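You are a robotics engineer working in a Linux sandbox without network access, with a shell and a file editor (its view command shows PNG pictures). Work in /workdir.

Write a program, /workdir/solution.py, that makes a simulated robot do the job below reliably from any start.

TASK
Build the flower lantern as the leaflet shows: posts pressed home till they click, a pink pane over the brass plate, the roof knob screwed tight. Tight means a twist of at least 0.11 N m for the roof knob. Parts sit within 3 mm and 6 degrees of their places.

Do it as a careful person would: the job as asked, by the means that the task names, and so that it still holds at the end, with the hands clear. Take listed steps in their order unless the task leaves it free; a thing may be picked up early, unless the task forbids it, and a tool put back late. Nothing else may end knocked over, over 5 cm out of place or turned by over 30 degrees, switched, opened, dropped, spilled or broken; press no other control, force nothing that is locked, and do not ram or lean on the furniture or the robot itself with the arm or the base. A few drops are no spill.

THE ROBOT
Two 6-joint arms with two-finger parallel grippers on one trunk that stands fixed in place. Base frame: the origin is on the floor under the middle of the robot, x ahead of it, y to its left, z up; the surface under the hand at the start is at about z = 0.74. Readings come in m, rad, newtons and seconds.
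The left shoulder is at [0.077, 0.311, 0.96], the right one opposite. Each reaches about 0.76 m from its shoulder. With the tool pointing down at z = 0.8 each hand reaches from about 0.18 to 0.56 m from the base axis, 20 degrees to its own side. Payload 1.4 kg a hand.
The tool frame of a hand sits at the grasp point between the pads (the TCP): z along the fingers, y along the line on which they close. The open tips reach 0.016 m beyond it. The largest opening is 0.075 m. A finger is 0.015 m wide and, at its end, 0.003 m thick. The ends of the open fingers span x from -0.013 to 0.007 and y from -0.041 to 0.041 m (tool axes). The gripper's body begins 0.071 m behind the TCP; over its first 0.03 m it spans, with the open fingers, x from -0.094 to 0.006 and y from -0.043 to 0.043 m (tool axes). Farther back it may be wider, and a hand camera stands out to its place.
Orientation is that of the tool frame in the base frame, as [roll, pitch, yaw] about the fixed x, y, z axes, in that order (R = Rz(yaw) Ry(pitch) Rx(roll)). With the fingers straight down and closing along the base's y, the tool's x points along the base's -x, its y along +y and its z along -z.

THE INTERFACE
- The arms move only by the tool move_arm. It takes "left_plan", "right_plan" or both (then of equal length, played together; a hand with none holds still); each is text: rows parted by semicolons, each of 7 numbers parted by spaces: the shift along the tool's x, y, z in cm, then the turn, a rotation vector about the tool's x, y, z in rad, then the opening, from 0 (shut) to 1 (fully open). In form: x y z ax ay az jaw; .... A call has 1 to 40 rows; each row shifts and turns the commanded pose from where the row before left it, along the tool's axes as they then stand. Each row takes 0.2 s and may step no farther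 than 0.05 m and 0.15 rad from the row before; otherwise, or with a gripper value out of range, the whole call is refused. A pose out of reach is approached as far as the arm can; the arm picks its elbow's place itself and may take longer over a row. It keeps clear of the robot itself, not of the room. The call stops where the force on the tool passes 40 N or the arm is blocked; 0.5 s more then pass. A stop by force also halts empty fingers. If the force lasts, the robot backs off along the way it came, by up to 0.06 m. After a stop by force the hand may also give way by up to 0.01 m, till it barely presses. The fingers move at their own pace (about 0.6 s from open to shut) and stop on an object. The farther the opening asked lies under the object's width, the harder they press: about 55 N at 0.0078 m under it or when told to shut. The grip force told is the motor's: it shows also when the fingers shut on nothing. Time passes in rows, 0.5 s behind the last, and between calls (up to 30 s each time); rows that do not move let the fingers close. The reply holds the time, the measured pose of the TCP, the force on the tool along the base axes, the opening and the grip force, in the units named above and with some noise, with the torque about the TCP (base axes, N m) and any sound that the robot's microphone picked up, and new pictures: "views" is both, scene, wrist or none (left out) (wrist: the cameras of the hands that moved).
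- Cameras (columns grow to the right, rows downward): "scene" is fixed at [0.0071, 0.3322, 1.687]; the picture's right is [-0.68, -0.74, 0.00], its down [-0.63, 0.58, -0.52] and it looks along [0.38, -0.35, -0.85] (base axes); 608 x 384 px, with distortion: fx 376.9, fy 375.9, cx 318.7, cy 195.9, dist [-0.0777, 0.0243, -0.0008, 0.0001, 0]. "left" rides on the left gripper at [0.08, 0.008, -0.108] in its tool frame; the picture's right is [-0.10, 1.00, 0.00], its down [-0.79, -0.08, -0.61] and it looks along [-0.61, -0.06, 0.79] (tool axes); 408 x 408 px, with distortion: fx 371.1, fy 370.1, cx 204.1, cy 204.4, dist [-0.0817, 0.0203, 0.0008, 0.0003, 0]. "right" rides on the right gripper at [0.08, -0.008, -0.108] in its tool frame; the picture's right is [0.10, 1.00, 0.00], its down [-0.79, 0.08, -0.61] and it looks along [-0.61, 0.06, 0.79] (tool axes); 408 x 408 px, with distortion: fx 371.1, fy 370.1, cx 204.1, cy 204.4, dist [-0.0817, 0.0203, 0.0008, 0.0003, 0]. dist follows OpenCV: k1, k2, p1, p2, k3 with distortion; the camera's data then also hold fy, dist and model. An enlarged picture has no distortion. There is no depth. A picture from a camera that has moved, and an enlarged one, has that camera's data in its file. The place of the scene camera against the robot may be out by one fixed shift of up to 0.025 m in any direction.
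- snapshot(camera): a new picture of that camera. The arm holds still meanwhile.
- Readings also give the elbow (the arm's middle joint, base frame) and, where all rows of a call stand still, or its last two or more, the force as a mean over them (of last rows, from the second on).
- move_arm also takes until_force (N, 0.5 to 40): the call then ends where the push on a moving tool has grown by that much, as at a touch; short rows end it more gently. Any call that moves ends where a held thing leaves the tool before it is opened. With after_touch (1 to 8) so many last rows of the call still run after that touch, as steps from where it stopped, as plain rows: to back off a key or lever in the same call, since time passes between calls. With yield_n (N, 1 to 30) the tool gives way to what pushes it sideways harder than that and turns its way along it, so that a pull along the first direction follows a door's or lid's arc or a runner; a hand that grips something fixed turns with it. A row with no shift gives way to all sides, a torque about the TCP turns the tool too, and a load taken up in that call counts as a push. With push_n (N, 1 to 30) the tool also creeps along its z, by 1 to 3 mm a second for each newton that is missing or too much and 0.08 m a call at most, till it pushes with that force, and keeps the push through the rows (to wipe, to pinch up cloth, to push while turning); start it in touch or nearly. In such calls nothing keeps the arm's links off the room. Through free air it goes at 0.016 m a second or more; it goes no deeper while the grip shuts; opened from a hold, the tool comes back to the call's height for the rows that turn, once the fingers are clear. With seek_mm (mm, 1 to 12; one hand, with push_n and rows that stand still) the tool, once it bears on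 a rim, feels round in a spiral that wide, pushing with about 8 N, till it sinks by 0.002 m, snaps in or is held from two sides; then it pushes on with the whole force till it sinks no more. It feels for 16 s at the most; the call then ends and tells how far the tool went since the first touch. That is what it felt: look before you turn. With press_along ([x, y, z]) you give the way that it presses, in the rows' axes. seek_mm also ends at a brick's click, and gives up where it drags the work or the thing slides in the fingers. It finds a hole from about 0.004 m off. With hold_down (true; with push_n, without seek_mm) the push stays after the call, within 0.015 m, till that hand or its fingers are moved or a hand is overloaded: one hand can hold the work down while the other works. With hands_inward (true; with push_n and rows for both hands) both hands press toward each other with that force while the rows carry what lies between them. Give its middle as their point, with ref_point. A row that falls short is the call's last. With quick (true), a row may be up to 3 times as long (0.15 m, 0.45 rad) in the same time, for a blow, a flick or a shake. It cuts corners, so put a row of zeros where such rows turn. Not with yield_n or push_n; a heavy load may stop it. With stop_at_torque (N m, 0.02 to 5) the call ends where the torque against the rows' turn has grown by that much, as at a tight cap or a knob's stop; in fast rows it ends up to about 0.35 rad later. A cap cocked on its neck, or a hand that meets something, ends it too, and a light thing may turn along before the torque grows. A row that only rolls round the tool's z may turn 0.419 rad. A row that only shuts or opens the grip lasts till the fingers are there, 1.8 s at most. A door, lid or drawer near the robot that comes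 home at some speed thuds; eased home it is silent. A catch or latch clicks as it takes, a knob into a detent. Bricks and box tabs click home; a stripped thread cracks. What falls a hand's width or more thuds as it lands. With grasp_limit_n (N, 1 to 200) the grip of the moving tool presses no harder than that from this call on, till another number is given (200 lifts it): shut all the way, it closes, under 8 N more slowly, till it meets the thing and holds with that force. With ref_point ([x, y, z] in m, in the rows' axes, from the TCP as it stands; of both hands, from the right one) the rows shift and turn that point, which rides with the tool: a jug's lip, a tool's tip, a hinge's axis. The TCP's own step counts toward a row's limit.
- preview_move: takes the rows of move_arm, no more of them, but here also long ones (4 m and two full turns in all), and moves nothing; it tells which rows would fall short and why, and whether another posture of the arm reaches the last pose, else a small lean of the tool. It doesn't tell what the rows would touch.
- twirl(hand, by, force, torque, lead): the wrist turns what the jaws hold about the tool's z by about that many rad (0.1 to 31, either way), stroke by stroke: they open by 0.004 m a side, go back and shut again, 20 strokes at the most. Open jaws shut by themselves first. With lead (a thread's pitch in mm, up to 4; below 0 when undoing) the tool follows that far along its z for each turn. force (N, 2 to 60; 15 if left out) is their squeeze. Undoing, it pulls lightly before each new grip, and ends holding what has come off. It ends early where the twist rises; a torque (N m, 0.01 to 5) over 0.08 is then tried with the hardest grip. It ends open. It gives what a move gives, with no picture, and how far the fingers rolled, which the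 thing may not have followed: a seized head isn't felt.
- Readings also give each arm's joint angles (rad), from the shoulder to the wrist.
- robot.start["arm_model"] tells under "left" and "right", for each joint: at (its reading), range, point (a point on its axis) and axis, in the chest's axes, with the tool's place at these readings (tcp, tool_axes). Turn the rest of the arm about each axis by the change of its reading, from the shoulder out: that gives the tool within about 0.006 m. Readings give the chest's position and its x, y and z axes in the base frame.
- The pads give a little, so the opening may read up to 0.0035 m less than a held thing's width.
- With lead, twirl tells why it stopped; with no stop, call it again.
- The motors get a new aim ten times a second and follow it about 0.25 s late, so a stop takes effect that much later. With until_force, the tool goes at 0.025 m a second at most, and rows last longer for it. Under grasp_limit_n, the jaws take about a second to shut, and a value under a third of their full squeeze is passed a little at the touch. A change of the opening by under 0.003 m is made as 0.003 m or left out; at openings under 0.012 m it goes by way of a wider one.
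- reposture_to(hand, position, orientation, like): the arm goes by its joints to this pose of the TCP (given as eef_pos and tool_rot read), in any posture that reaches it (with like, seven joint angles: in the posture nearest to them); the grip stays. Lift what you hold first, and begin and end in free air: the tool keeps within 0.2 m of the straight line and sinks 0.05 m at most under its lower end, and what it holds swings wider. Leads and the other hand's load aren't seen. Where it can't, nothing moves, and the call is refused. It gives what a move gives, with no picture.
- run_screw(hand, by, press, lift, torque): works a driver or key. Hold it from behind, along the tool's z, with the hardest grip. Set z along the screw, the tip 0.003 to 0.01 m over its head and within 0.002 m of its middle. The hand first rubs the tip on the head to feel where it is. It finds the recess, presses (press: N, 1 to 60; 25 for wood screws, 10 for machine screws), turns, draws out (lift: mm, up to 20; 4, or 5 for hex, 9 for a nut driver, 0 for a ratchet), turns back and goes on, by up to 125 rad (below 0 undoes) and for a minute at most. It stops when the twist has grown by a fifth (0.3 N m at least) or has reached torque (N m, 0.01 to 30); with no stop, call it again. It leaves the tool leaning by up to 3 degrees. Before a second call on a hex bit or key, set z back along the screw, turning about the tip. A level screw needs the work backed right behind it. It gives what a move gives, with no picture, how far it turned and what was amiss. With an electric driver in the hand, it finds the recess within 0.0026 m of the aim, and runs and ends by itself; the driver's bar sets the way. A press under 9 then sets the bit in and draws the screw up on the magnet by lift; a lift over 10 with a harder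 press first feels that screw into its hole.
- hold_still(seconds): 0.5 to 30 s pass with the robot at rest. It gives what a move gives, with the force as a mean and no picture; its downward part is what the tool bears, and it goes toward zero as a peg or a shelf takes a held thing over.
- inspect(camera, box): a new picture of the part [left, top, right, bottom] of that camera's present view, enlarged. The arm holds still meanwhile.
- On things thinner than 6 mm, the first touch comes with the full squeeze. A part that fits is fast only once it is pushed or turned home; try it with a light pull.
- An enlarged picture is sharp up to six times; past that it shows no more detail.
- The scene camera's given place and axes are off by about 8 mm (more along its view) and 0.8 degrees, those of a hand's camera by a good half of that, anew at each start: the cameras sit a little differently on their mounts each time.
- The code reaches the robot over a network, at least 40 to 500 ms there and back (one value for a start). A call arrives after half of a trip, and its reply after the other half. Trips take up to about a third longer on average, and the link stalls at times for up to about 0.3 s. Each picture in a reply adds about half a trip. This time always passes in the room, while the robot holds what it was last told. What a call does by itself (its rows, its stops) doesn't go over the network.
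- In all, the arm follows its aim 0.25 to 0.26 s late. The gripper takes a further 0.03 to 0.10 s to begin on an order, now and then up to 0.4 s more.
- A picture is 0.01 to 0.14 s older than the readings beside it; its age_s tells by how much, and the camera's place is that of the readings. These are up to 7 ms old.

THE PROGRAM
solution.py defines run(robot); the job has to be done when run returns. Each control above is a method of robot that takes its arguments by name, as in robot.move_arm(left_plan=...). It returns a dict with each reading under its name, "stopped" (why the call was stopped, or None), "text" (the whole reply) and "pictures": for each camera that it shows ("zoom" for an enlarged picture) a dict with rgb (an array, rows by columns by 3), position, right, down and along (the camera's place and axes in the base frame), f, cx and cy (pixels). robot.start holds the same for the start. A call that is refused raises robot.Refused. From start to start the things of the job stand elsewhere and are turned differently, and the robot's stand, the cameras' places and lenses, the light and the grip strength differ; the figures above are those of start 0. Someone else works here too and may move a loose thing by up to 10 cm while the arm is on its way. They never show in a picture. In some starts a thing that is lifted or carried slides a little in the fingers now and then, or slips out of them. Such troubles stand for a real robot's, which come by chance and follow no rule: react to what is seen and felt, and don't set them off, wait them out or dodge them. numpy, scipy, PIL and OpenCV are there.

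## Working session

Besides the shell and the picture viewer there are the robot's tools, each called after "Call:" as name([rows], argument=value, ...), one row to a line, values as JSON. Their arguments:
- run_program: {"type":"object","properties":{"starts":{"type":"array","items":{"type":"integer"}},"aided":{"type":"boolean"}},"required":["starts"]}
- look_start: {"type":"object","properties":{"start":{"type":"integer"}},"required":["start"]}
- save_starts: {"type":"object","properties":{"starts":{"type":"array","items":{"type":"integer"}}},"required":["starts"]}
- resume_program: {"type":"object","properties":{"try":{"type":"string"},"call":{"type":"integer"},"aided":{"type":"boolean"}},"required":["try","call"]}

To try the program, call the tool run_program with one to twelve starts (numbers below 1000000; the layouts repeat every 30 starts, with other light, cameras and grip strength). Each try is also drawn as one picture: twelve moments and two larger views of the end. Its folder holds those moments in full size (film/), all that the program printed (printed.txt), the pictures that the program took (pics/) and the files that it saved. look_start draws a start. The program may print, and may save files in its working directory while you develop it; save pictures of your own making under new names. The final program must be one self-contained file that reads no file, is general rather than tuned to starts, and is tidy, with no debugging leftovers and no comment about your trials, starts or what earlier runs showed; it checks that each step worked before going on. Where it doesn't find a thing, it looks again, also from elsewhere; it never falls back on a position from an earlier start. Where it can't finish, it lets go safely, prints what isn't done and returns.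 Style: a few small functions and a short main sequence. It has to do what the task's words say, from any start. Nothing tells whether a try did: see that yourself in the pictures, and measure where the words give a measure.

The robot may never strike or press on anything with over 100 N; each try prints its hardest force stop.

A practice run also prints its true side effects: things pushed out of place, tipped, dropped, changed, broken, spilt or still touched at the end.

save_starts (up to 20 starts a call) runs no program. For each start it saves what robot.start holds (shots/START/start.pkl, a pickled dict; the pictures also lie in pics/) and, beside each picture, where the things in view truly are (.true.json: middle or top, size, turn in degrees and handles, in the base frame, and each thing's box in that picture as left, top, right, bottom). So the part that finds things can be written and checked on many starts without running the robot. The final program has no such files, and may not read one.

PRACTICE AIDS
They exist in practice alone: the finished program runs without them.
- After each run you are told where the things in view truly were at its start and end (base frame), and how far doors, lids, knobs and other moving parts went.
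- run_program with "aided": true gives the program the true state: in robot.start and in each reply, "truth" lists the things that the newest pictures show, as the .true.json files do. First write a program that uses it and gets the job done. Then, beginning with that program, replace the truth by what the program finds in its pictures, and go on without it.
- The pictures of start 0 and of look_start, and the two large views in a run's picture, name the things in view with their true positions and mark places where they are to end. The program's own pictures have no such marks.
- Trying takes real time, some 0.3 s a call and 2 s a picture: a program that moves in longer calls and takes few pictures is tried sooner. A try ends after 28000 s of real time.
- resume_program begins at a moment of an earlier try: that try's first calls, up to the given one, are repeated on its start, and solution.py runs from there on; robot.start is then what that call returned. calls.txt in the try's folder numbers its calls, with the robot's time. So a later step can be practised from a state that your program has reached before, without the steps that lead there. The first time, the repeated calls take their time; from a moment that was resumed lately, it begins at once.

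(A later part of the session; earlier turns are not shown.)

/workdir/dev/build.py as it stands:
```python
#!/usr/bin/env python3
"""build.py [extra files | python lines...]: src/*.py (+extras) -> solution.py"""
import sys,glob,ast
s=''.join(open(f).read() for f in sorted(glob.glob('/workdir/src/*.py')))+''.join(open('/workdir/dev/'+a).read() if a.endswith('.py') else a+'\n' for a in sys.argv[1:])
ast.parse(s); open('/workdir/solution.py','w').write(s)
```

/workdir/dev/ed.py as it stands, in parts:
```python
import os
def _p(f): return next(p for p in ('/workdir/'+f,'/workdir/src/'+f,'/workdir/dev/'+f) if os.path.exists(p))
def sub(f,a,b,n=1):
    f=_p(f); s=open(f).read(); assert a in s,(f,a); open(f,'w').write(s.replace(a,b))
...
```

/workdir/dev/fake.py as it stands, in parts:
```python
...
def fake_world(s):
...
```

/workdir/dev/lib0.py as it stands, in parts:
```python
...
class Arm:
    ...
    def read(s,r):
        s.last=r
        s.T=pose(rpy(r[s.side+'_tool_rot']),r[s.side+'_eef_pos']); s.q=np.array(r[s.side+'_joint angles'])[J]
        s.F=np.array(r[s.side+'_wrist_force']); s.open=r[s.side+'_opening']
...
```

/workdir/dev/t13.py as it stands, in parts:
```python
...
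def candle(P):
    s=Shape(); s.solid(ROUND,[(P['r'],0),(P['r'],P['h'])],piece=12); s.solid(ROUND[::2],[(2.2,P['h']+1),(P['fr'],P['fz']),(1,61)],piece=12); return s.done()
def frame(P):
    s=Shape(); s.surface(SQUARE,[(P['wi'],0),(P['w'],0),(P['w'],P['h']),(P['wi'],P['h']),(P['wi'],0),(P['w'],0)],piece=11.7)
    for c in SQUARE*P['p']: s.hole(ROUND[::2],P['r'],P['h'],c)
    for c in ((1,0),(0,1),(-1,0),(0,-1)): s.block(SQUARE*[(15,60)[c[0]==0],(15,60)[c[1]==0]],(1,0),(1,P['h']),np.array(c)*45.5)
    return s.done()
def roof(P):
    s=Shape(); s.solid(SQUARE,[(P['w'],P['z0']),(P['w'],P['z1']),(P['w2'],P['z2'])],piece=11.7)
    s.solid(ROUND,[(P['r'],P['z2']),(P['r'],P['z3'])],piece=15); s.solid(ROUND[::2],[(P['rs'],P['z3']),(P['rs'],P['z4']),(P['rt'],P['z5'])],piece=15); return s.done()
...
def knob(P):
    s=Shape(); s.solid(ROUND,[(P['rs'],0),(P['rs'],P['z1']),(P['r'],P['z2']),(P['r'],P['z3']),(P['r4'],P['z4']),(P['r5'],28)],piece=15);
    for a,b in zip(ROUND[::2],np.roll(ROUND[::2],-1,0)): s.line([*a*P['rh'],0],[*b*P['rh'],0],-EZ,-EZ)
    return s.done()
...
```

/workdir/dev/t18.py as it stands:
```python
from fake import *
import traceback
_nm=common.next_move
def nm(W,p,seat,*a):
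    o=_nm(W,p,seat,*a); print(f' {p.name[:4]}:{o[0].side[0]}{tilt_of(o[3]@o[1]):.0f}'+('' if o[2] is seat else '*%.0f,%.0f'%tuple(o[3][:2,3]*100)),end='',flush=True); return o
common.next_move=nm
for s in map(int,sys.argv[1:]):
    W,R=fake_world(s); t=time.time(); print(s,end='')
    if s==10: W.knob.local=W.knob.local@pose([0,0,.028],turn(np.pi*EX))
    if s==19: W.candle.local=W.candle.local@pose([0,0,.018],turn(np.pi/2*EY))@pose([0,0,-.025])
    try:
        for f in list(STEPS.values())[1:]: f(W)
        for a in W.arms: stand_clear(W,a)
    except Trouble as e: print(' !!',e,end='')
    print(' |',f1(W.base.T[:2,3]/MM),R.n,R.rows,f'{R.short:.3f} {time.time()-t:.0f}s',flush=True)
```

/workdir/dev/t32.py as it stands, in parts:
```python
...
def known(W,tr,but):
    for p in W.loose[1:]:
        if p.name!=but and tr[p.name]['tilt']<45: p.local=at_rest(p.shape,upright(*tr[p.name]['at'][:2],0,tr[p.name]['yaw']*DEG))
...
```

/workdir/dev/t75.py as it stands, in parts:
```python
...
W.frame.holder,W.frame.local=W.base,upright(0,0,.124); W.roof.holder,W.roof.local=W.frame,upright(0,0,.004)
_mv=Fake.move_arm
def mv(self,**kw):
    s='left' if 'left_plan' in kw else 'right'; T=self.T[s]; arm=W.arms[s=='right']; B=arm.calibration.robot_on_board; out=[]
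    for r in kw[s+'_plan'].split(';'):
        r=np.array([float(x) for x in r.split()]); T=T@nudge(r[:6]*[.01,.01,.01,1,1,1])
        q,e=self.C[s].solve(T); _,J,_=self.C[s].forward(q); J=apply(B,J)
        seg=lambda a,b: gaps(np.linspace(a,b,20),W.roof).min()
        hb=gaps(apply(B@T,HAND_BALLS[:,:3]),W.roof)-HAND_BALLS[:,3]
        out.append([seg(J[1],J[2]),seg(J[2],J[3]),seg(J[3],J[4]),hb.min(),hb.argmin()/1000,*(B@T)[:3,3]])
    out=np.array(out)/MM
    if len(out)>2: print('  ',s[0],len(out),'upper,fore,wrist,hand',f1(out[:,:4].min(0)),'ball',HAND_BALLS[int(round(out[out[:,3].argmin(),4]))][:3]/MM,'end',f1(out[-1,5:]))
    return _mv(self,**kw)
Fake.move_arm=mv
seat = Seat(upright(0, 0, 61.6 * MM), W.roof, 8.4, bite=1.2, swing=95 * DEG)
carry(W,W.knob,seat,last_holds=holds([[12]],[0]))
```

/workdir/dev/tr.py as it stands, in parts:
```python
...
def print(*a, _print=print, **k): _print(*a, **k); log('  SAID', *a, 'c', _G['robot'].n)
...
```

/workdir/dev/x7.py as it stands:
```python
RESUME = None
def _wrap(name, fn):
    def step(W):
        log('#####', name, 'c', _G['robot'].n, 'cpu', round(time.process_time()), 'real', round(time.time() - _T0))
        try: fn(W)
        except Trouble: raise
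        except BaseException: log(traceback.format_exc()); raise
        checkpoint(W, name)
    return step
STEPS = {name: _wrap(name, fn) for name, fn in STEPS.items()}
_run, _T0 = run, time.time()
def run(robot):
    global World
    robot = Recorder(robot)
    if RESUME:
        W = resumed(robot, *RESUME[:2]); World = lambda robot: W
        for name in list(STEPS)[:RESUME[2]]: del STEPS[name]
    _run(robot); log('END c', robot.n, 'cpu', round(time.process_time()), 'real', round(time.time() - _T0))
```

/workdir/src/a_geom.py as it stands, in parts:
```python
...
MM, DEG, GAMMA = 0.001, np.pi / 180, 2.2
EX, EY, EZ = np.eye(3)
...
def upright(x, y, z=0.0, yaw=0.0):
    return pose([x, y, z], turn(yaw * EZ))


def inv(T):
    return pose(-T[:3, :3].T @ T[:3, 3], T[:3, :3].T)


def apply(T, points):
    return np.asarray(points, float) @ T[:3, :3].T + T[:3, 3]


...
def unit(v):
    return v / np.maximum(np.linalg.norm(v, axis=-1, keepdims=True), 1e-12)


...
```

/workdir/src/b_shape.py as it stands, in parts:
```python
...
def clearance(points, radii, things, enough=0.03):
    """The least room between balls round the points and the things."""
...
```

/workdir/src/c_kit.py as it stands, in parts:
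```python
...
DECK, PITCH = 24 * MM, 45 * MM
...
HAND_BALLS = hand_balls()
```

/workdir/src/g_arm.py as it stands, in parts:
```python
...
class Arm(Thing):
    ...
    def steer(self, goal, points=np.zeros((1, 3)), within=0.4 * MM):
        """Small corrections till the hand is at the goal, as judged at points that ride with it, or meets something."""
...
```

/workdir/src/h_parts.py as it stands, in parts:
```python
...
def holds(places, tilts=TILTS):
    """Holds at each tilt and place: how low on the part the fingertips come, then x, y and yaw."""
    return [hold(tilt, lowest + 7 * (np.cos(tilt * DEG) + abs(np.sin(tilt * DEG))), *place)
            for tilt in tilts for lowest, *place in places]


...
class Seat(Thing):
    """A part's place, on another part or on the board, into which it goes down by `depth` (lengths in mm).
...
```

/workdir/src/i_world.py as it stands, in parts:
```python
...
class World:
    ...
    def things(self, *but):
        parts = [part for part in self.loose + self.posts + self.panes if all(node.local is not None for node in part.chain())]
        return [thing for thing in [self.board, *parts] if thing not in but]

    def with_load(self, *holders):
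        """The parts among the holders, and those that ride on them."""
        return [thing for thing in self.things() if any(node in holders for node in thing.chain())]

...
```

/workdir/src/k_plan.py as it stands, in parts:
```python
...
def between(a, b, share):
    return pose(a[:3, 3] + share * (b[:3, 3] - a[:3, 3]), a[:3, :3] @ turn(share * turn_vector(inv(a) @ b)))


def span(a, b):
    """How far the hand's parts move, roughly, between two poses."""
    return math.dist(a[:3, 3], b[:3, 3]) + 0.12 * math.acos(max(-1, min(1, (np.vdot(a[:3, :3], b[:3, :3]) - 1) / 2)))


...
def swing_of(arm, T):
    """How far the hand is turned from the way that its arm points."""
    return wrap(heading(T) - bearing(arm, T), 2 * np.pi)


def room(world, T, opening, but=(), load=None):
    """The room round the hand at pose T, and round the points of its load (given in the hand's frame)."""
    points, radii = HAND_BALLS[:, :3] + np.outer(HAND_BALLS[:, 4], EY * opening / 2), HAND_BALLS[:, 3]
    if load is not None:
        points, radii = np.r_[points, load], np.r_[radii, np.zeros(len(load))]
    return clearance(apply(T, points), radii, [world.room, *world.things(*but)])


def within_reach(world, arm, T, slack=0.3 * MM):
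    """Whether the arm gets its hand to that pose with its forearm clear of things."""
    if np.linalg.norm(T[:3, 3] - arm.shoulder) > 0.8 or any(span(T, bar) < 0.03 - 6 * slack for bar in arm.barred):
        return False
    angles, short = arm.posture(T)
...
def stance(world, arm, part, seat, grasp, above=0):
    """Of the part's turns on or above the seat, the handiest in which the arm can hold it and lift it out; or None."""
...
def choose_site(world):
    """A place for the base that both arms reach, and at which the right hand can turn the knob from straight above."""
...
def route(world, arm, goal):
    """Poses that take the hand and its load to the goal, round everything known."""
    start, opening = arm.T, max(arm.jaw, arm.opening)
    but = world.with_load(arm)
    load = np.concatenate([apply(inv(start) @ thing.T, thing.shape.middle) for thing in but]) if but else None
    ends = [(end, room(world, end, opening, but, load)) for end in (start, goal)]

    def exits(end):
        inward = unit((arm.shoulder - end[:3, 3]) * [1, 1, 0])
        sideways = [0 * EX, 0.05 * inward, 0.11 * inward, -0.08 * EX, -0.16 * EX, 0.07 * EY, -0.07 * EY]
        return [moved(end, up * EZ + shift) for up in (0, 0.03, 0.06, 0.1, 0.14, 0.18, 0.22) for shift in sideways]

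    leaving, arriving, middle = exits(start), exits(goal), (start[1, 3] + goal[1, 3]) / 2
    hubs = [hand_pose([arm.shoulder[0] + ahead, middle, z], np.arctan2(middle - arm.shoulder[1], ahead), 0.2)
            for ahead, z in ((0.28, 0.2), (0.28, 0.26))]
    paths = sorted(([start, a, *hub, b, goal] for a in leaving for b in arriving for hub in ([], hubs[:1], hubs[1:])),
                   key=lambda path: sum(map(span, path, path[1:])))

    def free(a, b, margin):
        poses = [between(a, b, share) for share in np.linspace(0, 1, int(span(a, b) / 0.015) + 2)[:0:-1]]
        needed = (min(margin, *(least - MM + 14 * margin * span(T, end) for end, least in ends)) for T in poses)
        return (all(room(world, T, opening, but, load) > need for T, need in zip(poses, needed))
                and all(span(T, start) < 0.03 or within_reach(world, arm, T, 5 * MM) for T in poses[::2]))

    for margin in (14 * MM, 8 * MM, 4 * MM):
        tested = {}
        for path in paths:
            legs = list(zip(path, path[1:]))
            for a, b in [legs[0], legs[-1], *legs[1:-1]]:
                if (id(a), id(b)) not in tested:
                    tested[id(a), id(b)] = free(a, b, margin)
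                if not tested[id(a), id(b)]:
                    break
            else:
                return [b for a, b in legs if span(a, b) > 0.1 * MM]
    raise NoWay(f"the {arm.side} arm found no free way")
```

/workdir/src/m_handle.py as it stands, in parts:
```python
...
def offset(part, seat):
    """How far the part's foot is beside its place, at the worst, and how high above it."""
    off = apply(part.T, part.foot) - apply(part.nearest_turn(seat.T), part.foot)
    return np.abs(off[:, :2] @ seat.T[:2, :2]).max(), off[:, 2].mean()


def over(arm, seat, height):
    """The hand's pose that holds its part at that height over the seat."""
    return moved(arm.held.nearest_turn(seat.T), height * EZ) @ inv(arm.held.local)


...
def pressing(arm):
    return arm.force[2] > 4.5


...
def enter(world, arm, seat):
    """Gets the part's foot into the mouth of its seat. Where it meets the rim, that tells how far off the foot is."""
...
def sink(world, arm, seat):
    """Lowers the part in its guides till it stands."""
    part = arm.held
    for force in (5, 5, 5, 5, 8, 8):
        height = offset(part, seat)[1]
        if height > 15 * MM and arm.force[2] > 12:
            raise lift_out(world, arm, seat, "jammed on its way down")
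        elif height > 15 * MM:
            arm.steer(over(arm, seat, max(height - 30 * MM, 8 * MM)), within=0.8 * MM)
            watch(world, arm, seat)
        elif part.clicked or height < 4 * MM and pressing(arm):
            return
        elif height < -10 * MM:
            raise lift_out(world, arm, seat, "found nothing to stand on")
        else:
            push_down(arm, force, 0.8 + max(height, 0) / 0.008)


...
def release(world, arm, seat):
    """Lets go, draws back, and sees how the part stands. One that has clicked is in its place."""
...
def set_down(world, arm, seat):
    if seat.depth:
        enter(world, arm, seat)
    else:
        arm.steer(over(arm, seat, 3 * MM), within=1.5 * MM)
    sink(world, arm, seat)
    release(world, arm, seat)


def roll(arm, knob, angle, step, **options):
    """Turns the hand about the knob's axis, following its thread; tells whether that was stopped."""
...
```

```bash
cd /workdir/dev; cat ed.py; cat > /tmp/e1.py <<'E'
import sys; sys.path.insert(0,'/workdir/dev')
from ed import *
sub('k_plan','''    """The room round the hand at pose T, and round the points of its load (given in the hand's frame)."""
    points, radii = HAND_BALLS[:, :3] + np.outer(HAND_BALLS[:, 4], EY * opening / 2), HAND_BALLS[:, 3]
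    if load is not None:
        points, radii = np.r_[points, load], np.r_[radii, np.zeros(len(load))]
    return clearance(apply(T, points), radii, [world.room, *world.things(*but)])
''','''    """The room round the hand at pose T, and round the points of its load (given in the hand's frame).

    The hand's body keeps farther from the frame and the roof once they lie loose on the posts.
    """
    points, radii = HAND_BALLS[:, :3] + np.outer(HAND_BALLS[:, 4], EY * opening / 2), HAND_BALLS[:, 3]
    if load is not None:
        points, radii = np.r_[points, load], np.r_[radii, np.zeros(len(load))]
    points, top = apply(T, points), [part for part in (world.frame, world.roof) if part.fitted and part not in but]
    return min(clearance(points, radii, [world.room, *world.things(*but)]),
               clearance(points[radii > 0], radii[radii > 0] + 15 * MM, top))
''')
sub('k_plan','''"""Poses that take the hand and its load to the goal, round everything known."""''','''"""Poses that take the hand and its load to the goal, round everything known; it pauses at each, to cut no corner."""''')
sub('k_plan','least - MM + 14 * margin * span(T, end)','least - MM + min(14 * margin, 0.2) * span(T, end)')
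sub('k_plan','for margin in (14 * MM, 8 * MM, 4 * MM):','for margin in np.array([28, 14, 8, 4]) * MM:')
sub('k_plan','return [b for a, b in legs if span(a, b) > 0.1 * MM]','return [b for a, b in legs if span(a, b) > 0.1 * MM for _ in range(2)]')
sub('m_handle','''        height = offset(part, seat)[1]
        if height > 15 * MM and arm.force[2] > 12:''','''        beside, height = offset(part, seat)
        if height > 15 * MM and arm.force[2] > 12:''')
sub('m_handle','elif part.clicked or height < 4 * MM and pressing(arm):','elif part.clicked or height < 4 * MM and (pressing(arm) or beside > 4 * MM):')
sub('m_handle','''    if seat.depth:
        enter(world, arm, seat)
    else:
        arm.steer(over(arm, seat, 3 * MM), within=1.5 * MM)
    sink(world, arm, seat)
    release(world, arm, seat)
''','''    """Puts the held part into its seat; on the mat it is righted again if the touch has pushed the hand aside."""
    if seat.depth:
        enter(world, arm, seat)
        sink(world, arm, seat)
    else:
        arm.steer(over(arm, seat, 3 * MM), within=1.5 * MM)
        sink(world, arm, seat)
        arm.steer(over(arm, seat, offset(arm.held, seat)[1] + MM), within=2 * MM)
    release(world, arm, seat)
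''')
E
python3 /tmp/e1.py; python3 t75.py 0.42 0.14; python3 t75.py 0.385 0.075; python3 t75.py 0.36 0.0;  python3 t75.py 0.36 -0.26
```

```text
import os
def _p(f): return next(p for p in ('/workdir/'+f,'/workdir/src/'+f,'/workdir/dev/'+f) if os.path.exists(p))
def sub(f,a,b,n=1):
    f=_p(f); s=open(f).read(); assert a in s,(f,a); open(f,'w').write(s.replace(a,b))
def span_sub(f,a,b,new):
    f=_p(f); s=open(f).read(); i=s.index(a); j=s.index(b,i) if b else len(s); open(f,'w').write(s[:i]+new+s[j:])
knob:l-0* from -73.0,240.0 to -85.0,150.0 head -30.0 -0.0
   l 14 upper,fore,wrist,hand 251.0,181.2,160.0,44.6 ball [-84. -42. -75.] end -73.0,240.0,58.0
   l 4 upper,fore,wrist,hand 251.0,181.1,136.4,20.9 ball [-84. -42. -75.] end -73.0,240.0,30.0
   l 3 upper,fore,wrist,hand 251.0,181.1,143.7,28.1 ball [-84. -42. -75.] end -73.0,240.0,48.6
   l 10 upper,fore,wrist,hand 239.0,137.9,92.0,10.4 ball [ -4.  -25.2 -75. ] end -85.0,150.0,36.6
   l 7 upper,fore,wrist,hand 238.5,134.4,92.0,11.8 ball [-84. -42. -95.] end -85.0,150.0,33.1
   l 4 upper,fore,wrist,hand 239.6,141.6,92.0,6.7 ball [ -4. -42. -75.] end -85.0,150.0,60.3
knob:r-0 from -85.0,150.0 to -134.0,-29.0 head 135.0 120.0
   l 16 upper,fore,wrist,hand 250.0,173.7,117.8,38.1 ball [-54. -18. -36.] end -243.0,520.0,242.0
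   r 32 upper,fore,wrist,hand 141.5,126.7,149.1,11.3 ball [ 7. -3. 16.] end -85.0,150.0,58.0
   r 4 upper,fore,wrist,hand 134.2,115.8,141.7,8.2 ball [ -4.  42. -75.] end -85.0,150.0,30.0
   r 3 upper,fore,wrist,hand 136.7,120.1,144.3,8.4 ball [ -4.  42. -75.] end -85.0,150.0,48.6
   r 14 upper,fore,wrist,hand 150.6,136.4,147.7,20.6 ball [-8. -3. 16.] end -134.0,-29.0,234.6
knob:r-0 from -108.0,175.0 to -134.0,-29.0 head 135.0 120.0
   r 33 upper,fore,wrist,hand 142.5,131.4,154.0,12.8 ball [ 7.  3. 16.] end -108.0,175.0,58.0
   r 4 upper,fore,wrist,hand 140.1,121.4,155.9,17.0 ball [ -4.  42. -75.] end -108.0,175.0,30.0
   r 3 upper,fore,wrist,hand 141.9,124.7,163.2,20.9 ball [ -4.  42. -75.] end -108.0,175.0,48.6
   r 14 upper,fore,wrist,hand 150.0,138.6,151.6,20.6 ball [-8.  3. 16.] end -134.0,-29.0,234.6
knob:l40* from -133.0,100.0 to -85.0,150.0 head -75.0 -30.0
   l 17 upper,fore,wrist,hand 249.0,182.5,138.4,20.2 ball [-60.58 -22.   -44.  ] end -139.5,124.2,49.7
   l 4 upper,fore,wrist,hand 248.8,165.4,119.1,2.4 ball [-52. -42. -75.] end -134.5,105.6,28.8
   l 3 upper,fore,wrist,hand 248.8,165.4,119.1,6.7 ball [-36. -42. -75.] end -134.5,105.6,47.4
   l 11 upper,fore,wrist,hand 248.8,165.3,119.0,11.6 ball [-36. -42. -75.] end -90.0,152.9,35.4
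   l 7 upper,fore,wrist,hand 249.0,181.2,134.1,9.6 ball [-36. -42. -75.] end -90.0,152.9,31.9
   l 4 upper,fore,wrist,hand 249.0,184.5,137.6,14.4 ball [-36. -42. -75.] end -106.7,162.5,52.0
knob:r-0 from -85.0,150.0 to -134.0,-29.0 head 135.0 120.0
   l 16 upper,fore,wrist,hand 249.3,207.8,164.3,38.7 ball [-32.67 -11.28 -20.  ] end -243.0,520.0,242.0
   r 32 upper,fore,wrist,hand 141.5,126.7,149.1,11.3 ball [ 7. -3. 16.] end -85.0,150.0,58.0
   r 4 upper,fore,wrist,hand 134.2,115.8,141.7,8.2 ball [ -4.  42. -75.] end -85.0,150.0,30.0
   r 3 upper,fore,wrist,hand 136.7,120.1,144.3,8.4 ball [ -4.  42. -75.] end -85.0,150.0,48.6
   r 14 upper,fore,wrist,hand 150.6,136.4,147.7,20.6 ball [-8. -3. 16.] end -134.0,-29.0,234.6
knob:r40* from -133.0,-160.0 to -85.0,150.0 head 75.0 -0.0
   r 15 upper,fore,wrist,hand 175.8,157.6,147.7,21.0 ball [-53.82  22.   -44.  ] end -139.5,-184.2,49.7
   r 4 upper,fore,wrist,hand 175.6,139.4,120.4,2.9 ball [-52.  42. -75.] end -134.5,-165.6,28.8
   r 3 upper,fore,wrist,hand 175.6,139.3,127.7,7.8 ball [-36.  42. -75.] end -134.5,-165.6,47.4
   r 27 upper,fore,wrist,hand 162.9,114.7,103.6,5.8 ball [-20. -42. -95.] end -90.8,150.0,35.4
   r 7 upper,fore,wrist,hand 168.2,114.6,102.0,4.5 ball [-20. -42. -95.] end -90.8,150.0,31.9
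   r 4 upper,fore,wrist,hand 170.4,116.4,104.4,4.7 ball [ -4. -42. -95.] end -110.1,150.0,52.0
knob:r-0 from -85.0,150.0 to -134.0,-29.0 head 135.0 120.0
   r 29 upper,fore,wrist,hand 141.5,126.7,126.6,10.5 ball [  87.    0. -117.] end -85.0,150.0,58.0
   r 4 upper,fore,wrist,hand 134.2,115.8,141.7,8.2 ball [ -4.  42. -75.] end -85.0,150.0,30.0
   r 3 upper,fore,wrist,hand 136.7,120.1,144.3,8.4 ball [ -4.  42. -75.] end -85.0,150.0,48.6
   r 13 upper,fore,wrist,hand 150.6,136.4,147.7,20.6 ball [-8. -3. 16.] end -134.0,-29.0,234.6Traceback (most recent call last):
  File "/tmp/e1.py", line 3, in <module>
    sub('k_plan','''    """The room round the hand at pose T, and round the points of its load (given in the hand's frame)."""
    ~~~^^^^^^^^^^^^^^^^^^^^^^^^^^^^^^^^^^^^^^^^^^^^^^^^^^^^^^^^^^^^^^^^^^^^^^^^^^^^^^^^^^^^^^^^^^^^^^^^^^^^^^^^^^^^^^^^^^^^^^^
        points, radii = HAND_BALLS[:, :3] + np.outer(HAND_BALLS[:, 4], EY * opening / 2), HAND_BALLS[:, 3]
        ^^^^^^^^^^^^^^^^^^^^^^^^^^^^^^^^^^^^^^^^^^^^^^^^^^^^^^^^^^^^^^^^^^^^^^^^^^^^^^^^^^^^^^^^^^^^^^^^^^
    ...<12 lines>...
                   clearance(points[radii > 0], radii[radii > 0] + 15 * MM, top))
                   ^^^^^^^^^^^^^^^^^^^^^^^^^^^^^^^^^^^^^^^^^^^^^^^^^^^^^^^^^^^^^^
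    ''')
    ^^^^
  File "/workdir/dev/ed.py", line 4, in sub
    f=_p(f); s=open(f).read(); assert a in s,(f,a); open(f,'w').write(s.replace(a,b))
  File "/workdir/dev/ed.py", line 2, in _p
    def _p(f): return next(p for p in ('/workdir/'+f,'/workdir/src/'+f,'/workdir/dev/'+f) if os.path.exists(p))
                      ~~~~^^^^^^^^^^^^^^^^^^^^^^^^^^^^^^^^^^^^^^^^^^^^^^^^^^^^^^^^^^^^^^^^^^^^^^^^^^^^^^^^^^^^^
StopIteration
```

```bash
cd /workdir/dev; sed -i "s/sub('k_plan'/sub('k_plan.py'/; s/sub('m_handle'/sub('m_handle.py'/" /tmp/e1.py; python3 /tmp/e1.py && sed -i 's/^_mv=Fake.move_arm/W.frame.fitted=W.roof.fitted=True\n_mv=Fake.move_arm/' t75.py && for p in "0.42 0.14" "0.385 0.075" "0.36 0.0" "0.36 -0.26"; do echo "--- $p"; ( time python3 t75.py $p ) 2>&1 | grep -v "^user\|^sys\|^$" | tail -18; done
```

```text
--- 0.42 0.14
knob:l-0* from -73.0,240.0 to -145.0,200.0 head -30.0 -0.0
   l 16 upper,fore,wrist,hand 251.0,181.2,160.0,44.6 ball [-84. -42. -75.] end -73.0,240.0,58.0
   l 4 upper,fore,wrist,hand 251.0,181.1,136.4,20.9 ball [-84. -42. -75.] end -73.0,240.0,30.0
   l 3 upper,fore,wrist,hand 251.0,181.1,143.7,28.1 ball [-84. -42. -75.] end -73.0,240.0,48.6
   l 10 upper,fore,wrist,hand 249.9,163.1,130.3,24.5 ball [-84. -42. -75.] end -145.0,200.0,36.6
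   l 7 upper,fore,wrist,hand 249.9,163.1,127.3,21.6 ball [-84. -42. -75.] end -145.0,200.0,33.1
   l 4 upper,fore,wrist,hand 249.9,163.1,133.4,27.6 ball [-84. -42. -75.] end -145.0,200.0,60.3
knob:r-0 from -145.0,200.0 to -134.0,-29.0 head 135.0 120.0
   l 15 upper,fore,wrist,hand 250.4,187.8,169.0,52.8 ball [  7.    -7.92 -12.  ] end -243.0,520.0,242.0
   r 33 upper,fore,wrist,hand 151.7,149.5,182.0,40.0 ball [7.   5.67 0.  ] end -145.0,200.0,58.0
   r 4 upper,fore,wrist,hand 146.9,146.8,170.3,27.0 ball [ -4.  42. -75.] end -145.0,200.0,30.0
   r 3 upper,fore,wrist,hand 148.5,149.9,177.5,34.3 ball [ -4.  42. -75.] end -145.0,200.0,48.6
   r 17 upper,fore,wrist,hand 155.5,148.1,177.0,20.6 ball [-8.  3. 16.] end -134.0,-29.0,234.6
real	0m5.450s
--- 0.385 0.075
knob:r-0 from -108.0,175.0 to -134.0,-29.0 head 135.0 120.0
   r 36 upper,fore,wrist,hand 142.5,131.4,169.3,36.8 ball [  7.  26. -52.] end -108.0,175.0,58.0
   r 4 upper,fore,wrist,hand 140.1,121.4,155.9,17.0 ball [ -4.  42. -75.] end -108.0,175.0,30.0
   r 3 upper,fore,wrist,hand 141.9,124.7,163.2,20.9 ball [ -4.  42. -75.] end -108.0,175.0,48.6
   r 17 upper,fore,wrist,hand 150.1,143.2,166.8,20.6 ball [-8.  3. 16.] end -134.0,-29.0,234.6
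real	0m3.788s
--- 0.36 0.0
knob:l-40* from -133.0,100.0 to -145.0,200.0 head 75.0 30.0
   l 17 upper,fore,wrist,hand 251.5,198.3,130.2,26.1 ball [-20. -42. -75.] end -125.0,129.8,54.8
   l 5 upper,fore,wrist,hand 250.9,161.6,93.3,18.8 ball [ -44.    0. -125.] end -131.7,105.0,26.1
   l 3 upper,fore,wrist,hand 250.9,168.9,100.6,17.8 ball [ -4. -42. -95.] end -131.7,105.0,44.7
   l 10 upper,fore,wrist,hand 251.2,168.5,98.0,23.9 ball [ -4.   25.2 -75. ] end -140.5,202.6,32.7
   l 7 upper,fore,wrist,hand 252.3,165.5,95.0,32.9 ball [-20. -42. -95.] end -140.5,202.6,29.2
   l 5 upper,fore,wrist,hand 252.4,171.3,100.9,33.1 ball [ -4.  -25.2 -75. ] end -118.3,215.4,57.0
knob:r-0 from -145.0,200.0 to -134.0,-29.0 head 135.0 120.0
   l 15 upper,fore,wrist,hand 253.0,225.0,154.3,50.1 ball [-84. -42. -75.] end -243.0,520.0,242.0
   r 33 upper,fore,wrist,hand 151.7,149.5,182.0,40.0 ball [7.   5.67 0.  ] end -145.0,200.0,58.0
   r 4 upper,fore,wrist,hand 146.9,146.8,170.3,27.0 ball [ -4.  42. -75.] end -145.0,200.0,30.0
   r 3 upper,fore,wrist,hand 148.5,149.9,177.5,34.3 ball [ -4.  42. -75.] end -145.0,200.0,48.6
   r 17 upper,fore,wrist,hand 155.5,148.1,177.0,20.6 ball [-8.  3. 16.] end -134.0,-29.0,234.6
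real	0m10.226s
--- 0.36 -0.26
knob:r-30* from -133.0,-160.0 to -145.0,200.0 head -90.0 150.0
   r 17 upper,fore,wrist,hand 165.3,187.9,141.2,30.9 ball [ -4.  42. -75.] end -133.0,-179.5,53.3
   r 4 upper,fore,wrist,hand 159.9,175.9,112.9,21.4 ball [ -4.  42. -75.] end -133.0,-164.5,29.4
   r 3 upper,fore,wrist,hand 162.0,177.4,120.1,18.3 ball [ -4.  42. -75.] end -133.0,-164.5,48.0
   r 40 upper,fore,wrist,hand 170.3,168.5,152.9,17.4 ball [ 7. -3. 16.] end -150.5,134.7,118.5
   r 9 upper,fore,wrist,hand 156.7,131.2,153.2,28.9 ball [ -4.  42. -75.] end -148.9,202.2,35.9
   r 7 upper,fore,wrist,hand 156.5,128.6,150.3,26.6 ball [ -4.  42. -75.] end -148.9,202.2,32.4
   r 4 upper,fore,wrist,hand 157.5,132.1,156.4,29.1 ball [-20.  42. -75.] end -161.9,209.7,55.6
knob:r-0 from -145.0,200.0 to -134.0,-29.0 head 135.0 120.0
   r 10 upper,fore,wrist,hand 151.7,149.5,193.9,44.9 ball [  7.  22. -44.] end -145.0,200.0,58.0
   r 4 upper,fore,wrist,hand 146.9,146.8,170.3,27.0 ball [ -4.  42. -75.] end -145.0,200.0,30.0
   r 3 upper,fore,wrist,hand 148.5,149.9,177.5,34.3 ball [ -4.  42. -75.] end -145.0,200.0,48.6
   r 17 upper,fore,wrist,hand 155.5,148.1,177.0,20.6 ball [-8.  3. 16.] end -134.0,-29.0,234.6
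real	0m26.673s
```

```bash
cd /workdir/dev; (timeout 200 python3 t18.py 29 2 & timeout 200 python3 t18.py 4 17; wait) | sed 's/post://g; s/pane://g' | cut -c1-260; ./build.py dbg.py tr.py x7.py; rm -rf ../src_053; cp -r ../src ../src_053; wc -l ../solution.py
```

```text
29 cup:r-04 cup:l20 cand:r10 cand:l20 knob:l10 base:r10 roof:r20 knob:r10 l30*-7,15 base:r20 r20 l20*-1,5 l20 r30 l30 l10 l20 r10 l30 r10 l10 r10 r10 r10 fram:l20 r10 roof:r10 knob:r-0 r10 r10 fram:l20 | -125.0,-34.3 310 2360 0.014 29s
2 cup:l10 cand:l10 roof:r20 roof:l40 knob:r10 knob:r30*-15,10 base:l20 l10*-7,-5 r20 knob:r-0 l20 l30 l20 r20 | -125.0,-134.3 329 2466 0.000 49s
17 cup:l-10 r10 cand:r10 knob:l10 r10 base:r10 l20 r10 l10 fram:l20 l10 roof:l30 l10 r10 knob:r-0 r10 r10 r10 | -125.0,-234.3 320 2425 0.000 38s
 fram:l10 roof:r10 knob:l-0*-16,20 knob:r-0 | -125.0,-13.9 310 2413 0.000 30s
2104 ../solution.py
```

```bash
cd /workdir/dev; cat > t76.py <<'E'
from fake import *
for s in map(int,sys.argv[1:]):
    W,R=fake_world(s); site=choose_site(W).T
    W.base.local=site
    for p,(x,y) in zip(W.posts,[(1,-1),(1,1),(-1,-1),(-1,1)]): p.holder,p.local=W.base,upright(x*PITCH,y*PITCH,.014)
    for p,(x,y) in zip(W.panes,[(1,0),(0,1),(-1,0),(0,-1)]): p.holder,p.local=W.base,upright(x*PITCH,y*PITCH,DECK,x*np.pi/2)
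    W.cup.holder,W.cup.local=W.base,upright(0,0,DECK); W.candle.holder,W.candle.local=W.cup,upright(0,0,.004)
    W.frame.holder,W.frame.local=W.base,upright(0,0,.124); W.roof.holder,W.roof.local=W.frame,upright(0,0,.004)
    W.frame.fitted=W.roof.fitted=True
    g=holds([[12]],[0])[0]; dys=[-.25,-.22,-.2,-.18,-.17,-.16,-.15,-.14,.14,.15,.16,.17,.18,.2,.22,.25]
    print(s,'site',f1(site[:2,3]/MM),' dy',*[int(d*100) for d in dys])
    for x in(-.045,-.085,-.125,-.165):
        row=[]
        for dy in dys:
            W.knob.local=upright(x,site[1,3]+dy)
            T=stance(W,W.arms[1],W.knob,Seat(W.knob.T,depth=20),g)
            row.append('   .' if T is None else '%4.0f'%(swing_of(W.arms[1],T@g)/DEG))
        print('  ',x,*row,flush=True)
E
export OMP_NUM_THREADS=1; timeout 280 python3 t76.py 4 29 > /tmp/a.txt & timeout 280 python3 t76.py 17 2 > /tmp/b.txt; wait; cat /tmp/a.txt /tmp/b.txt
```

```text
4 site -125.0,-134.3  dy -25 -22 -20 -18 -17 -16 -15 -14 14 15 16 17 18 20 22 25
   -0.045   -3   -7  -40    .    .    .    .    .    .    .    .    .    .    .    .    .
   -0.085   -1   -6  -39    .    .    .    .    .    .    .    .    .    .   89  117    .
   -0.125    0   -5  -39    .    .    .    .    .    .    .    .    .    .   85   84  112
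   -0.165    2   -4  -38    .    .    .    .    .    .    .    .    .    .   -9  -25  -72
29 site -125.0,-34.3  dy -25 -22 -20 -18 -17 -16 -15 -14 14 15 16 17 18 20 22 25
   -0.045   -3   -7  -40    .    .    .    .    .    .    .    .    .    .    .    .    .
   -0.085   -1   -6  -39    .    .    .    .    .    .    .    .    .    .   89  117    .
   -0.125    0   -5  -39    .    .    .    .    .    .    .    .    .    .   85   84  112
   -0.165    2   -4  -38    .    .    .    .    .    .    .    .    .    .   -9  -25  -72
17 site -125.0,-13.9  dy -25 -22 -20 -18 -17 -16 -15 -14 14 15 16 17 18 20 22 25
   -0.045    2   -3  -51    .    .    .    .    .    .    .    .    .    .    .    .    .
   -0.085    3   -3  -52    .    .    .    .    .    .    .    .    .    .    .    .    .
   -0.125    3   -4  -53    .    .    .    .    .    .    .    .    .    .    .  120    .
   -0.165    4   -4  -54    .    .    .    .    .    .    .    .    .    .   72  101    .
2 site -125.0,-234.3  dy -25 -22 -20 -18 -17 -16 -15 -14 14 15 16 17 18 20 22 25
   -0.045   -3   -7  -40    .    .    .    .    .    .    .    .    .    .    .    .    .
   -0.085   -1   -6  -39    .    .    .    .    .    .    .    .    .    .   89  117    .
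   -0.125    0   -5  -39    .    .    .    .    .    .    .    .    .    .   85   84  112
   -0.165    2   -4  -38    .    .    .    .    .    .    .    .    .    .   -9  -25  -72
```

```bash
cd /workdir; sed -n 1,85p src/b_shape.py
```

```text
# ---------------------------------------------------------------- shapes of the things

CREASE, OUTLINE, CORNER, RULING = range(4)
SQUARE = np.array([[1.0, 1], [-1, 1], [-1, -1], [1, -1]])
ROUND = np.array([[np.cos(a), np.sin(a)] for a in np.arange(24) * np.pi / 12])


class Shape:
    """Short pieces of a thing's edges, and convex blocks that hide what is behind them. Built in mm."""

    def __init__(self):
        self.rows, self.blocks = [], []

    def line(self, a, b, face1=EZ, face2=EZ, kind=CREASE, piece=6):
        a, b = np.array(a, float), np.array(b, float)
        n = max(1, round(np.linalg.norm(b - a) / piece))
        for i in range(n):
            middle = a + (b - a) * (i + 0.5) / n
            self.rows.append(np.r_[middle * MM, (b - a) / (2 * n) * MM, face1, face2, kind])

    def surface(self, outline, profile, at=(0, 0), piece=6, smooth=False):
        """Sweeps a profile of (half width, height) round an outline; the material is on the profile's left."""
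        rings = [np.c_[outline * width + at, np.full(len(outline), z)] for width, z in profile]
        faces = [unit(np.cross(np.roll(a + b, -1, 0) - a - b, b - a)) for a, b in zip(rings, rings[1:])]
        for i in range(len(outline)):
            for k, face in enumerate(faces):
                if abs(face[i, 2]) < 0.99:
                    kind = CREASE if len(outline) == 4 else OUTLINE
                    self.line(rings[k][i], rings[k + 1][i], face[i - 1], face[i], kind, piece)
            j = (i + 1) % len(outline)
            for k in range(1, len(faces)):
                one, two = faces[k - 1][i], faces[k][i]
                bulges = one @ (rings[k + 1][i] - rings[k][i]) < 0
                kind = OUTLINE if smooth or one @ two > 0.87 else CREASE if bulges else CORNER
                self.line(rings[k][i], rings[k][j], one, two, kind, piece)

    def block(self, outline, low, high, at=(0, 0)):
        outline = outline[::3] if len(outline) > 12 else outline
        a, b = (np.c_[outline * width + at, np.full(len(outline), z)] * MM for width, z in (low, high))
        normals = np.r_[unit(np.cross(np.roll(a + b, -1, 0) - a - b, b - a)), [-EZ, EZ]]
        self.blocks.append((normals, (normals * np.r_[a, a[:1], b[:1]]).sum(1)))

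    def solid(self, outline, profile, at=(0, 0), piece=6, smooth=False):
        self.surface(outline, [(0, profile[0][1])] + profile + [(0, profile[-1][1])], at, piece, smooth)
        for low, high in zip(profile, profile[1:]):
            if high[1] > low[1]:
                self.block(outline, low, high, at)

    def hole(self, outline, width, z, at=(0, 0), piece=6, face=EZ):
        ring = np.c_[outline * width + at, np.full(len(outline), z)]
        for a, b in zip(ring, np.roll(ring, -1, 0)):
            self.line(a, b, face, face, piece=piece)

    def hull(self, points):
        planes = np.unique(ConvexHull(np.array(points) * MM).equations.round(6), axis=0)
        self.blocks.append((planes[:, :3], -planes[:, 3]))

    def done(self):
        rows = np.array(self.rows).reshape(-1, 13)
        self.middle, self.half, self.face1, self.face2 = (rows[:, i:i + 3] for i in (0, 3, 6, 9))
        self.kind = rows[:, 12].astype(int)
        self.normals = np.concatenate([np.zeros((0, 3))] + [normals for normals, _ in self.blocks])
        self.offsets = np.concatenate([[]] + [offsets for _, offsets in self.blocks])
        self.firsts = np.cumsum([0] + [len(offsets) for _, offsets in self.blocks])[:-1]
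        self.radius = np.linalg.norm(self.middle, axis=1).max() if len(rows) else np.inf
        return self

    def facing(self, eyes, index=slice(None)):
        """Which of the pieces show as edges from each of the eyes, given in the shape's own frame."""
        a, b = (eyes @ face[index].T - (face * self.middle)[index].sum(1) for face in (self.face1, self.face2))
        return np.select([self.kind[index] == OUTLINE, self.kind[index] == CORNER],
                         [a * b < 0, np.minimum(a, b) > 0.01], np.maximum(a, b) > 0)


class Thing:
    """A shape at a pose, given in the board's frame or in that of its holder."""

    def __init__(self, shape, local, holder=None, name=""):
        self.shape, self.local, self.holder, self.name = shape, local, holder, name

    @property
    def T(self):
        return self.holder.T @ self.local if self.holder else self.local
```

```bash
cd /workdir; python3 - <<'E'
import cv2,numpy as np
im=cv2.imread('runs/052_start329/film.png'); print(im.shape)
t=lambda i: im[200*(i//4):200*(i//4)+200,320*(i%4):320*(i%4)+320]
ims=[cv2.resize(t(i)[50:160,110:240],None,fx=5,fy=5,interpolation=cv2.INTER_CUBIC) for i in (6,7,8,11)]
cv2.imwrite('v/z329.png',np.vstack([np.hstack(ims[:2]),np.hstack(ims[2:])]))
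E
```

```text
(1000, 1280, 3)
```

View /workdir/v/z329.png

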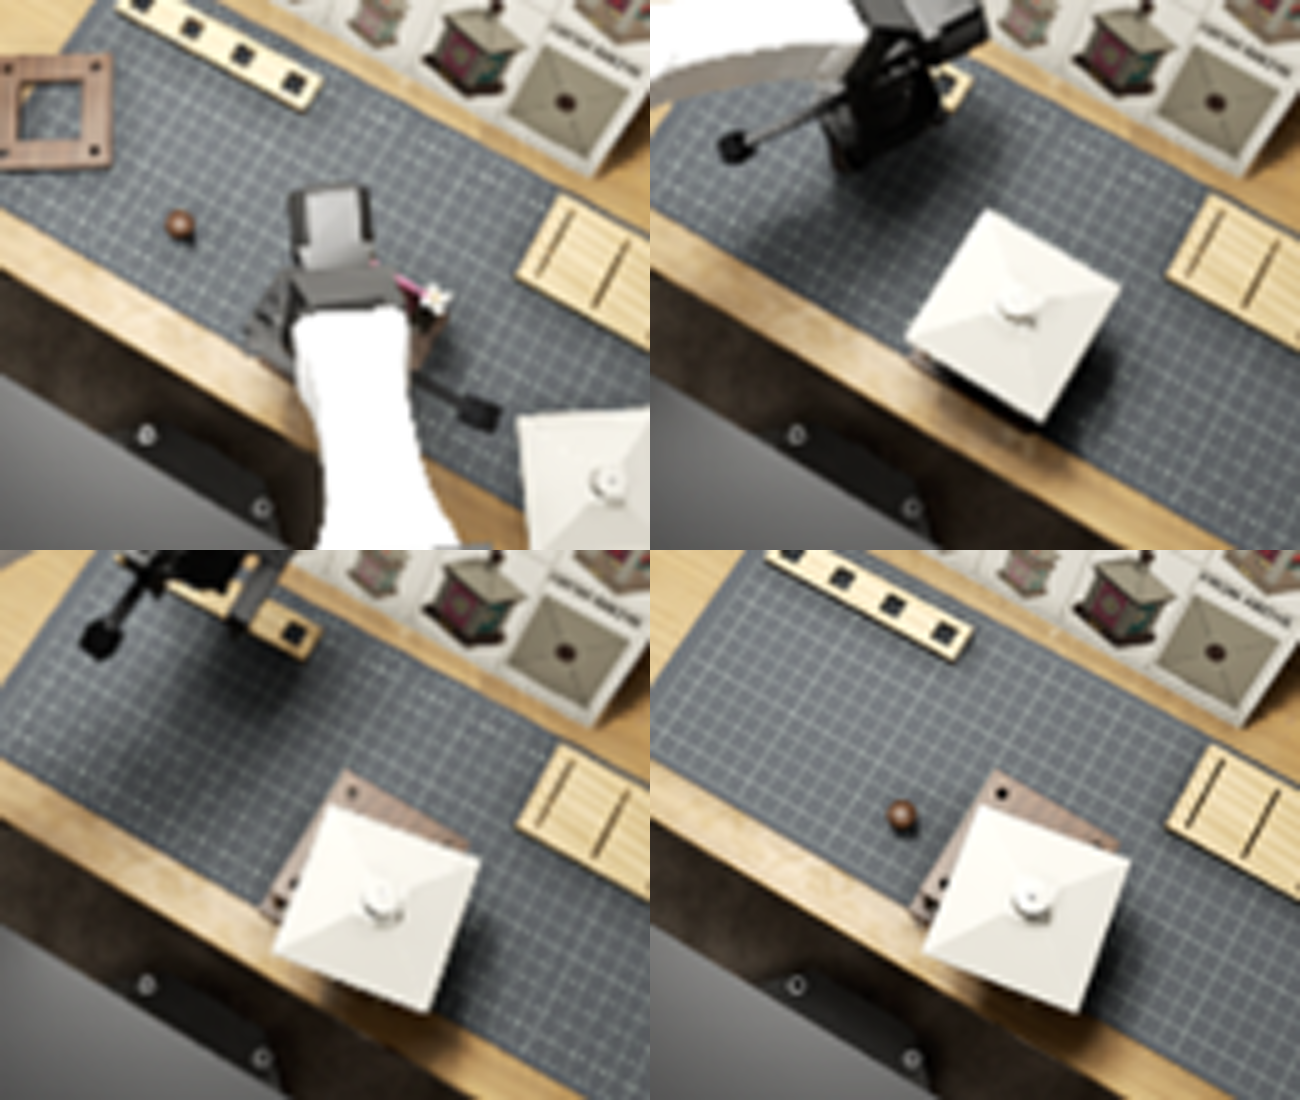

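```bash
cd /workdir/dev; cat > /tmp/e2.py <<'E'
import sys; sys.path.insert(0,'/workdir/dev')
from ed import *
sub('b_shape.py','''        normals = np.r_[unit(np.cross(np.roll(a + b, -1, 0) - a - b, b - a)), [-EZ, EZ]]
        self.blocks.append((normals, (normals * np.r_[a, a[:1], b[:1]]).sum(1)))
''','''        sides = unit(np.cross(np.roll(a + b, -1, 0) - a - b, b - a))
        normals = np.unique(np.r_[sides, unit(sides * [1, 1, 0]), [-EZ, EZ]].round(6), axis=0)
        self.blocks.append((normals, (np.r_[a, b] @ normals.T).max(0)))
''')
sub('k_plan.py','radii[radii > 0] + 15 * MM, top','radii[radii > 0] + 20 * MM, top')
sub('k_plan.py','''    leaving, arriving, middle =''','''    def cost(path):
        """The path's length, and more if it stays low at an end near things, where the arm may trail into them."""
        low = [least < 0.02 and T[2, 3] <= end[2, 3] for (end, least), T in zip(ends, (path[1], path[-2]))]
        return sum(map(span, path, path[1:])) + 0.1 * sum(low)

    leaving, arriving, middle =''')
sub('k_plan.py','key=lambda path: sum(map(span, path, path[1:])))','key=cost)')
E
python3 /tmp/e2.py; export OMP_NUM_THREADS=1; timeout 280 python3 t76.py 29 > /tmp/a.txt & timeout 280 python3 t76.py 17 > /tmp/b.txt; wait; cat /tmp/a.txt /tmp/b.txt
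sed -i "s/    if len(out)>2: print('  ',s\[0\],len(out),/    if len(out)>12: print('      path',*[f1(o[5:]) for o,p in zip(out,out[1:]) if np.abs(o[5:]-p[5:]).max()<.01])\n&/" t75.py; python3 t75.py 0.42 0.14;  python3 t75.py 0.36 -0.34
```

```text
29 site -125.0,-34.3  dy -25 -22 -20 -18 -17 -16 -15 -14 14 15 16 17 18 20 22 25
   -0.045   -3   -7    5    2    1   -1   -2    .   82   81   95  109  108    .    .    .
   -0.085   -1   -6    6    2    1   -1   -3    .    .  -27  -43  -59   90   89 -108    .
   -0.125    0   -5    6    3    1   -1   -3    .    .  -31  -17  -17   -3  -50  -81  112
   -0.165    2   -4    7    3    1   -1   -3    .    .  -35  -21  -21   -7    6  -25  -72
17 site -125.0,-13.9  dy -25 -22 -20 -18 -17 -16 -15 -14 14 15 16 17 18 20 22 25
   -0.045    2   -3   -6    6    4    2  -14    .   87  101  115    .    .    .    .    .
   -0.085    3   -3   -7    4    2  -14  -16    .    .  113   97   96   96    .    .    .
   -0.125    3   -4    7    3    1  -16  -18    .    .  -41  -42  -58  -73  -89  120    .
   -0.165    4   -4    6    1   -2  -19  -22    .    .  -46  -31  -32  -32  -63  -94    .
knob:l-0* from -73.0,240.0 to -85.0,150.0 head -30.0 -15.0
      path -118.7,260.3,88.0 -73.0,240.0,58.0 -73.0,240.0,58.0
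   l 16 upper,fore,wrist,hand 277.4,181.2,164.8,107.8 ball [-84. -42. -75.] end -73.0,240.0,58.0
   l 4 upper,fore,wrist,hand 273.6,181.1,164.7,107.8 ball [-84. -42. -95.] end -73.0,240.0,30.0
   l 3 upper,fore,wrist,hand 274.8,181.1,164.7,107.8 ball [-84. -42. -95.] end -73.0,240.0,48.6
   l 9 upper,fore,wrist,hand 232.9,137.9,79.8,36.5 ball [-84. -42. -75.] end -85.0,150.0,36.6
   l 7 upper,fore,wrist,hand 232.5,134.4,79.8,36.5 ball [-84. -42. -75.] end -85.0,150.0,33.1
   l 4 upper,fore,wrist,hand 233.5,141.6,79.8,36.5 ball [-84. -42. -75.] end -85.0,150.0,60.3
knob:r-0 from -85.0,150.0 to -134.0,-29.0 head 135.0 120.0
      path -85.0,220.0,90.3 -243.0,520.0,242.0 -243.0,520.0,242.0
   l 19 upper,fore,wrist,hand 250.3,171.8,104.7,57.2 ball [-84. -42. -95.] end -243.0,520.0,242.0
      path -153.2,-85.0,260.0 -85.0,150.0,88.0 -85.0,150.0,58.0 -85.0,150.0,58.0
   r 33 upper,fore,wrist,hand 141.5,126.7,137.9,0.4 ball [ 7. -3. 16.] end -85.0,150.0,58.0
   r 4 upper,fore,wrist,hand 134.2,115.8,144.3,25.7 ball [  87.    0. -117.] end -85.0,150.0,30.0
   r 3 upper,fore,wrist,hand 136.7,120.1,144.3,25.7 ball [  87.    0. -117.] end -85.0,150.0,48.6
      path -85.0,150.0,78.6 -134.0,-29.0,264.6 -134.0,-29.0,234.6 -134.0,-29.0,234.6
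   r 17 upper,fore,wrist,hand 142.1,127.8,145.6,20.6 ball [-8. -3. 16.] end -134.0,-29.0,234.6
knob:r-0 from -133.0,-240.0 to -134.0,-29.0 head -15.0 120.0
   r 10 upper,fore,wrist,hand 169.2,159.3,156.9,88.7 ball [ -4.  42. -75.] end -133.0,-240.0,58.0
   r 4 upper,fore,wrist,hand 163.6,153.6,156.6,88.7 ball [ -4.  42. -75.] end -133.0,-240.0,30.0
   r 3 upper,fore,wrist,hand 165.3,155.1,156.6,88.7 ball [ -4.  42. -75.] end -133.0,-240.0,48.6
      path -133.0,-170.0,188.6 -134.0,-99.0,264.6 -134.0,-29.0,234.6 -134.0,-29.0,234.6
   r 35 upper,fore,wrist,hand 171.9,171.2,136.0,20.6 ball [ 7. -3. 16.] end -134.0,-29.0,234.6
```

```bash
cd /workdir/dev; cat > t77.py <<'E'
src=open('t75.py').read()
pre,post=src.split("seat = Seat(upright(0, 0, 61.6")
exec(pre)
_r=common.route
def rt(world,arm,goal):
    out=_r(world,arm,goal); but=world.with_load(arm); start=arm.T
    load=np.concatenate([apply(inv(start)@t.T,t.shape.middle) for t in but]) if but else None
    P=[start]+out[::2]
    for a,b in zip(P,P[1:]): print('          room',*['%.0f'%(room(world,between(a,b,s),max(arm.jaw,arm.opening),but,load)/MM) for s in np.linspace(0,1,int(span(a,b)/.01)+2)])
    return out
common.route=rt
exec("seat = Seat(upright(0, 0, 61.6"+post)
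E
python3 t77.py 0.408 0.05
```

```text
knob:r-0 from -85.0,150.0 to -134.0,-29.0 head 135.0 120.0
          room 30 30 30 30 30 30 30 30 30 30 30 30 30 30 30 30 30 30 30 30 30 30 30 30 30 30 30 30 30 30 30 30
          room 30 30 30 30 30 30 28 26 24 24 22 20 22 21 19 19 18 18 18 19 20 19 18 16 15 13 11 10 8 9 7 8 11 14 16 15 13 12 9 6 9 7 13 19 18 19 22 26 29 30 30 29 26 23 20
          room 20 13 6 6 6
      path -153.2,-85.0,260.0 -85.0,150.0,88.0 -85.0,150.0,58.0 -85.0,150.0,58.0
   r 32 upper,fore,wrist,hand 141.5,126.7,137.9,0.4 ball [ 7. -3. 16.] end -85.0,150.0,58.0
   r 4 upper,fore,wrist,hand 134.2,115.8,144.3,25.7 ball [  87.    0. -117.] end -85.0,150.0,30.0
   r 3 upper,fore,wrist,hand 136.7,120.1,144.3,25.7 ball [  87.    0. -117.] end -85.0,150.0,48.6
          room 6 6 6 6 11
          room 11 17 23 29 27 21 15 21 27 30 30 28 23 19 14 15 10 15 17 20 22 23 18 16 15 15 15 19 26 30 30
          room 30 30 23 15 8
      path -85.0,150.0,78.6 -134.0,-29.0,264.6 -134.0,-29.0,234.6 -134.0,-29.0,234.6
   r 17 upper,fore,wrist,hand 142.1,127.8,145.6,20.6 ball [-8. -3. 16.] end -134.0,-29.0,234.6
```

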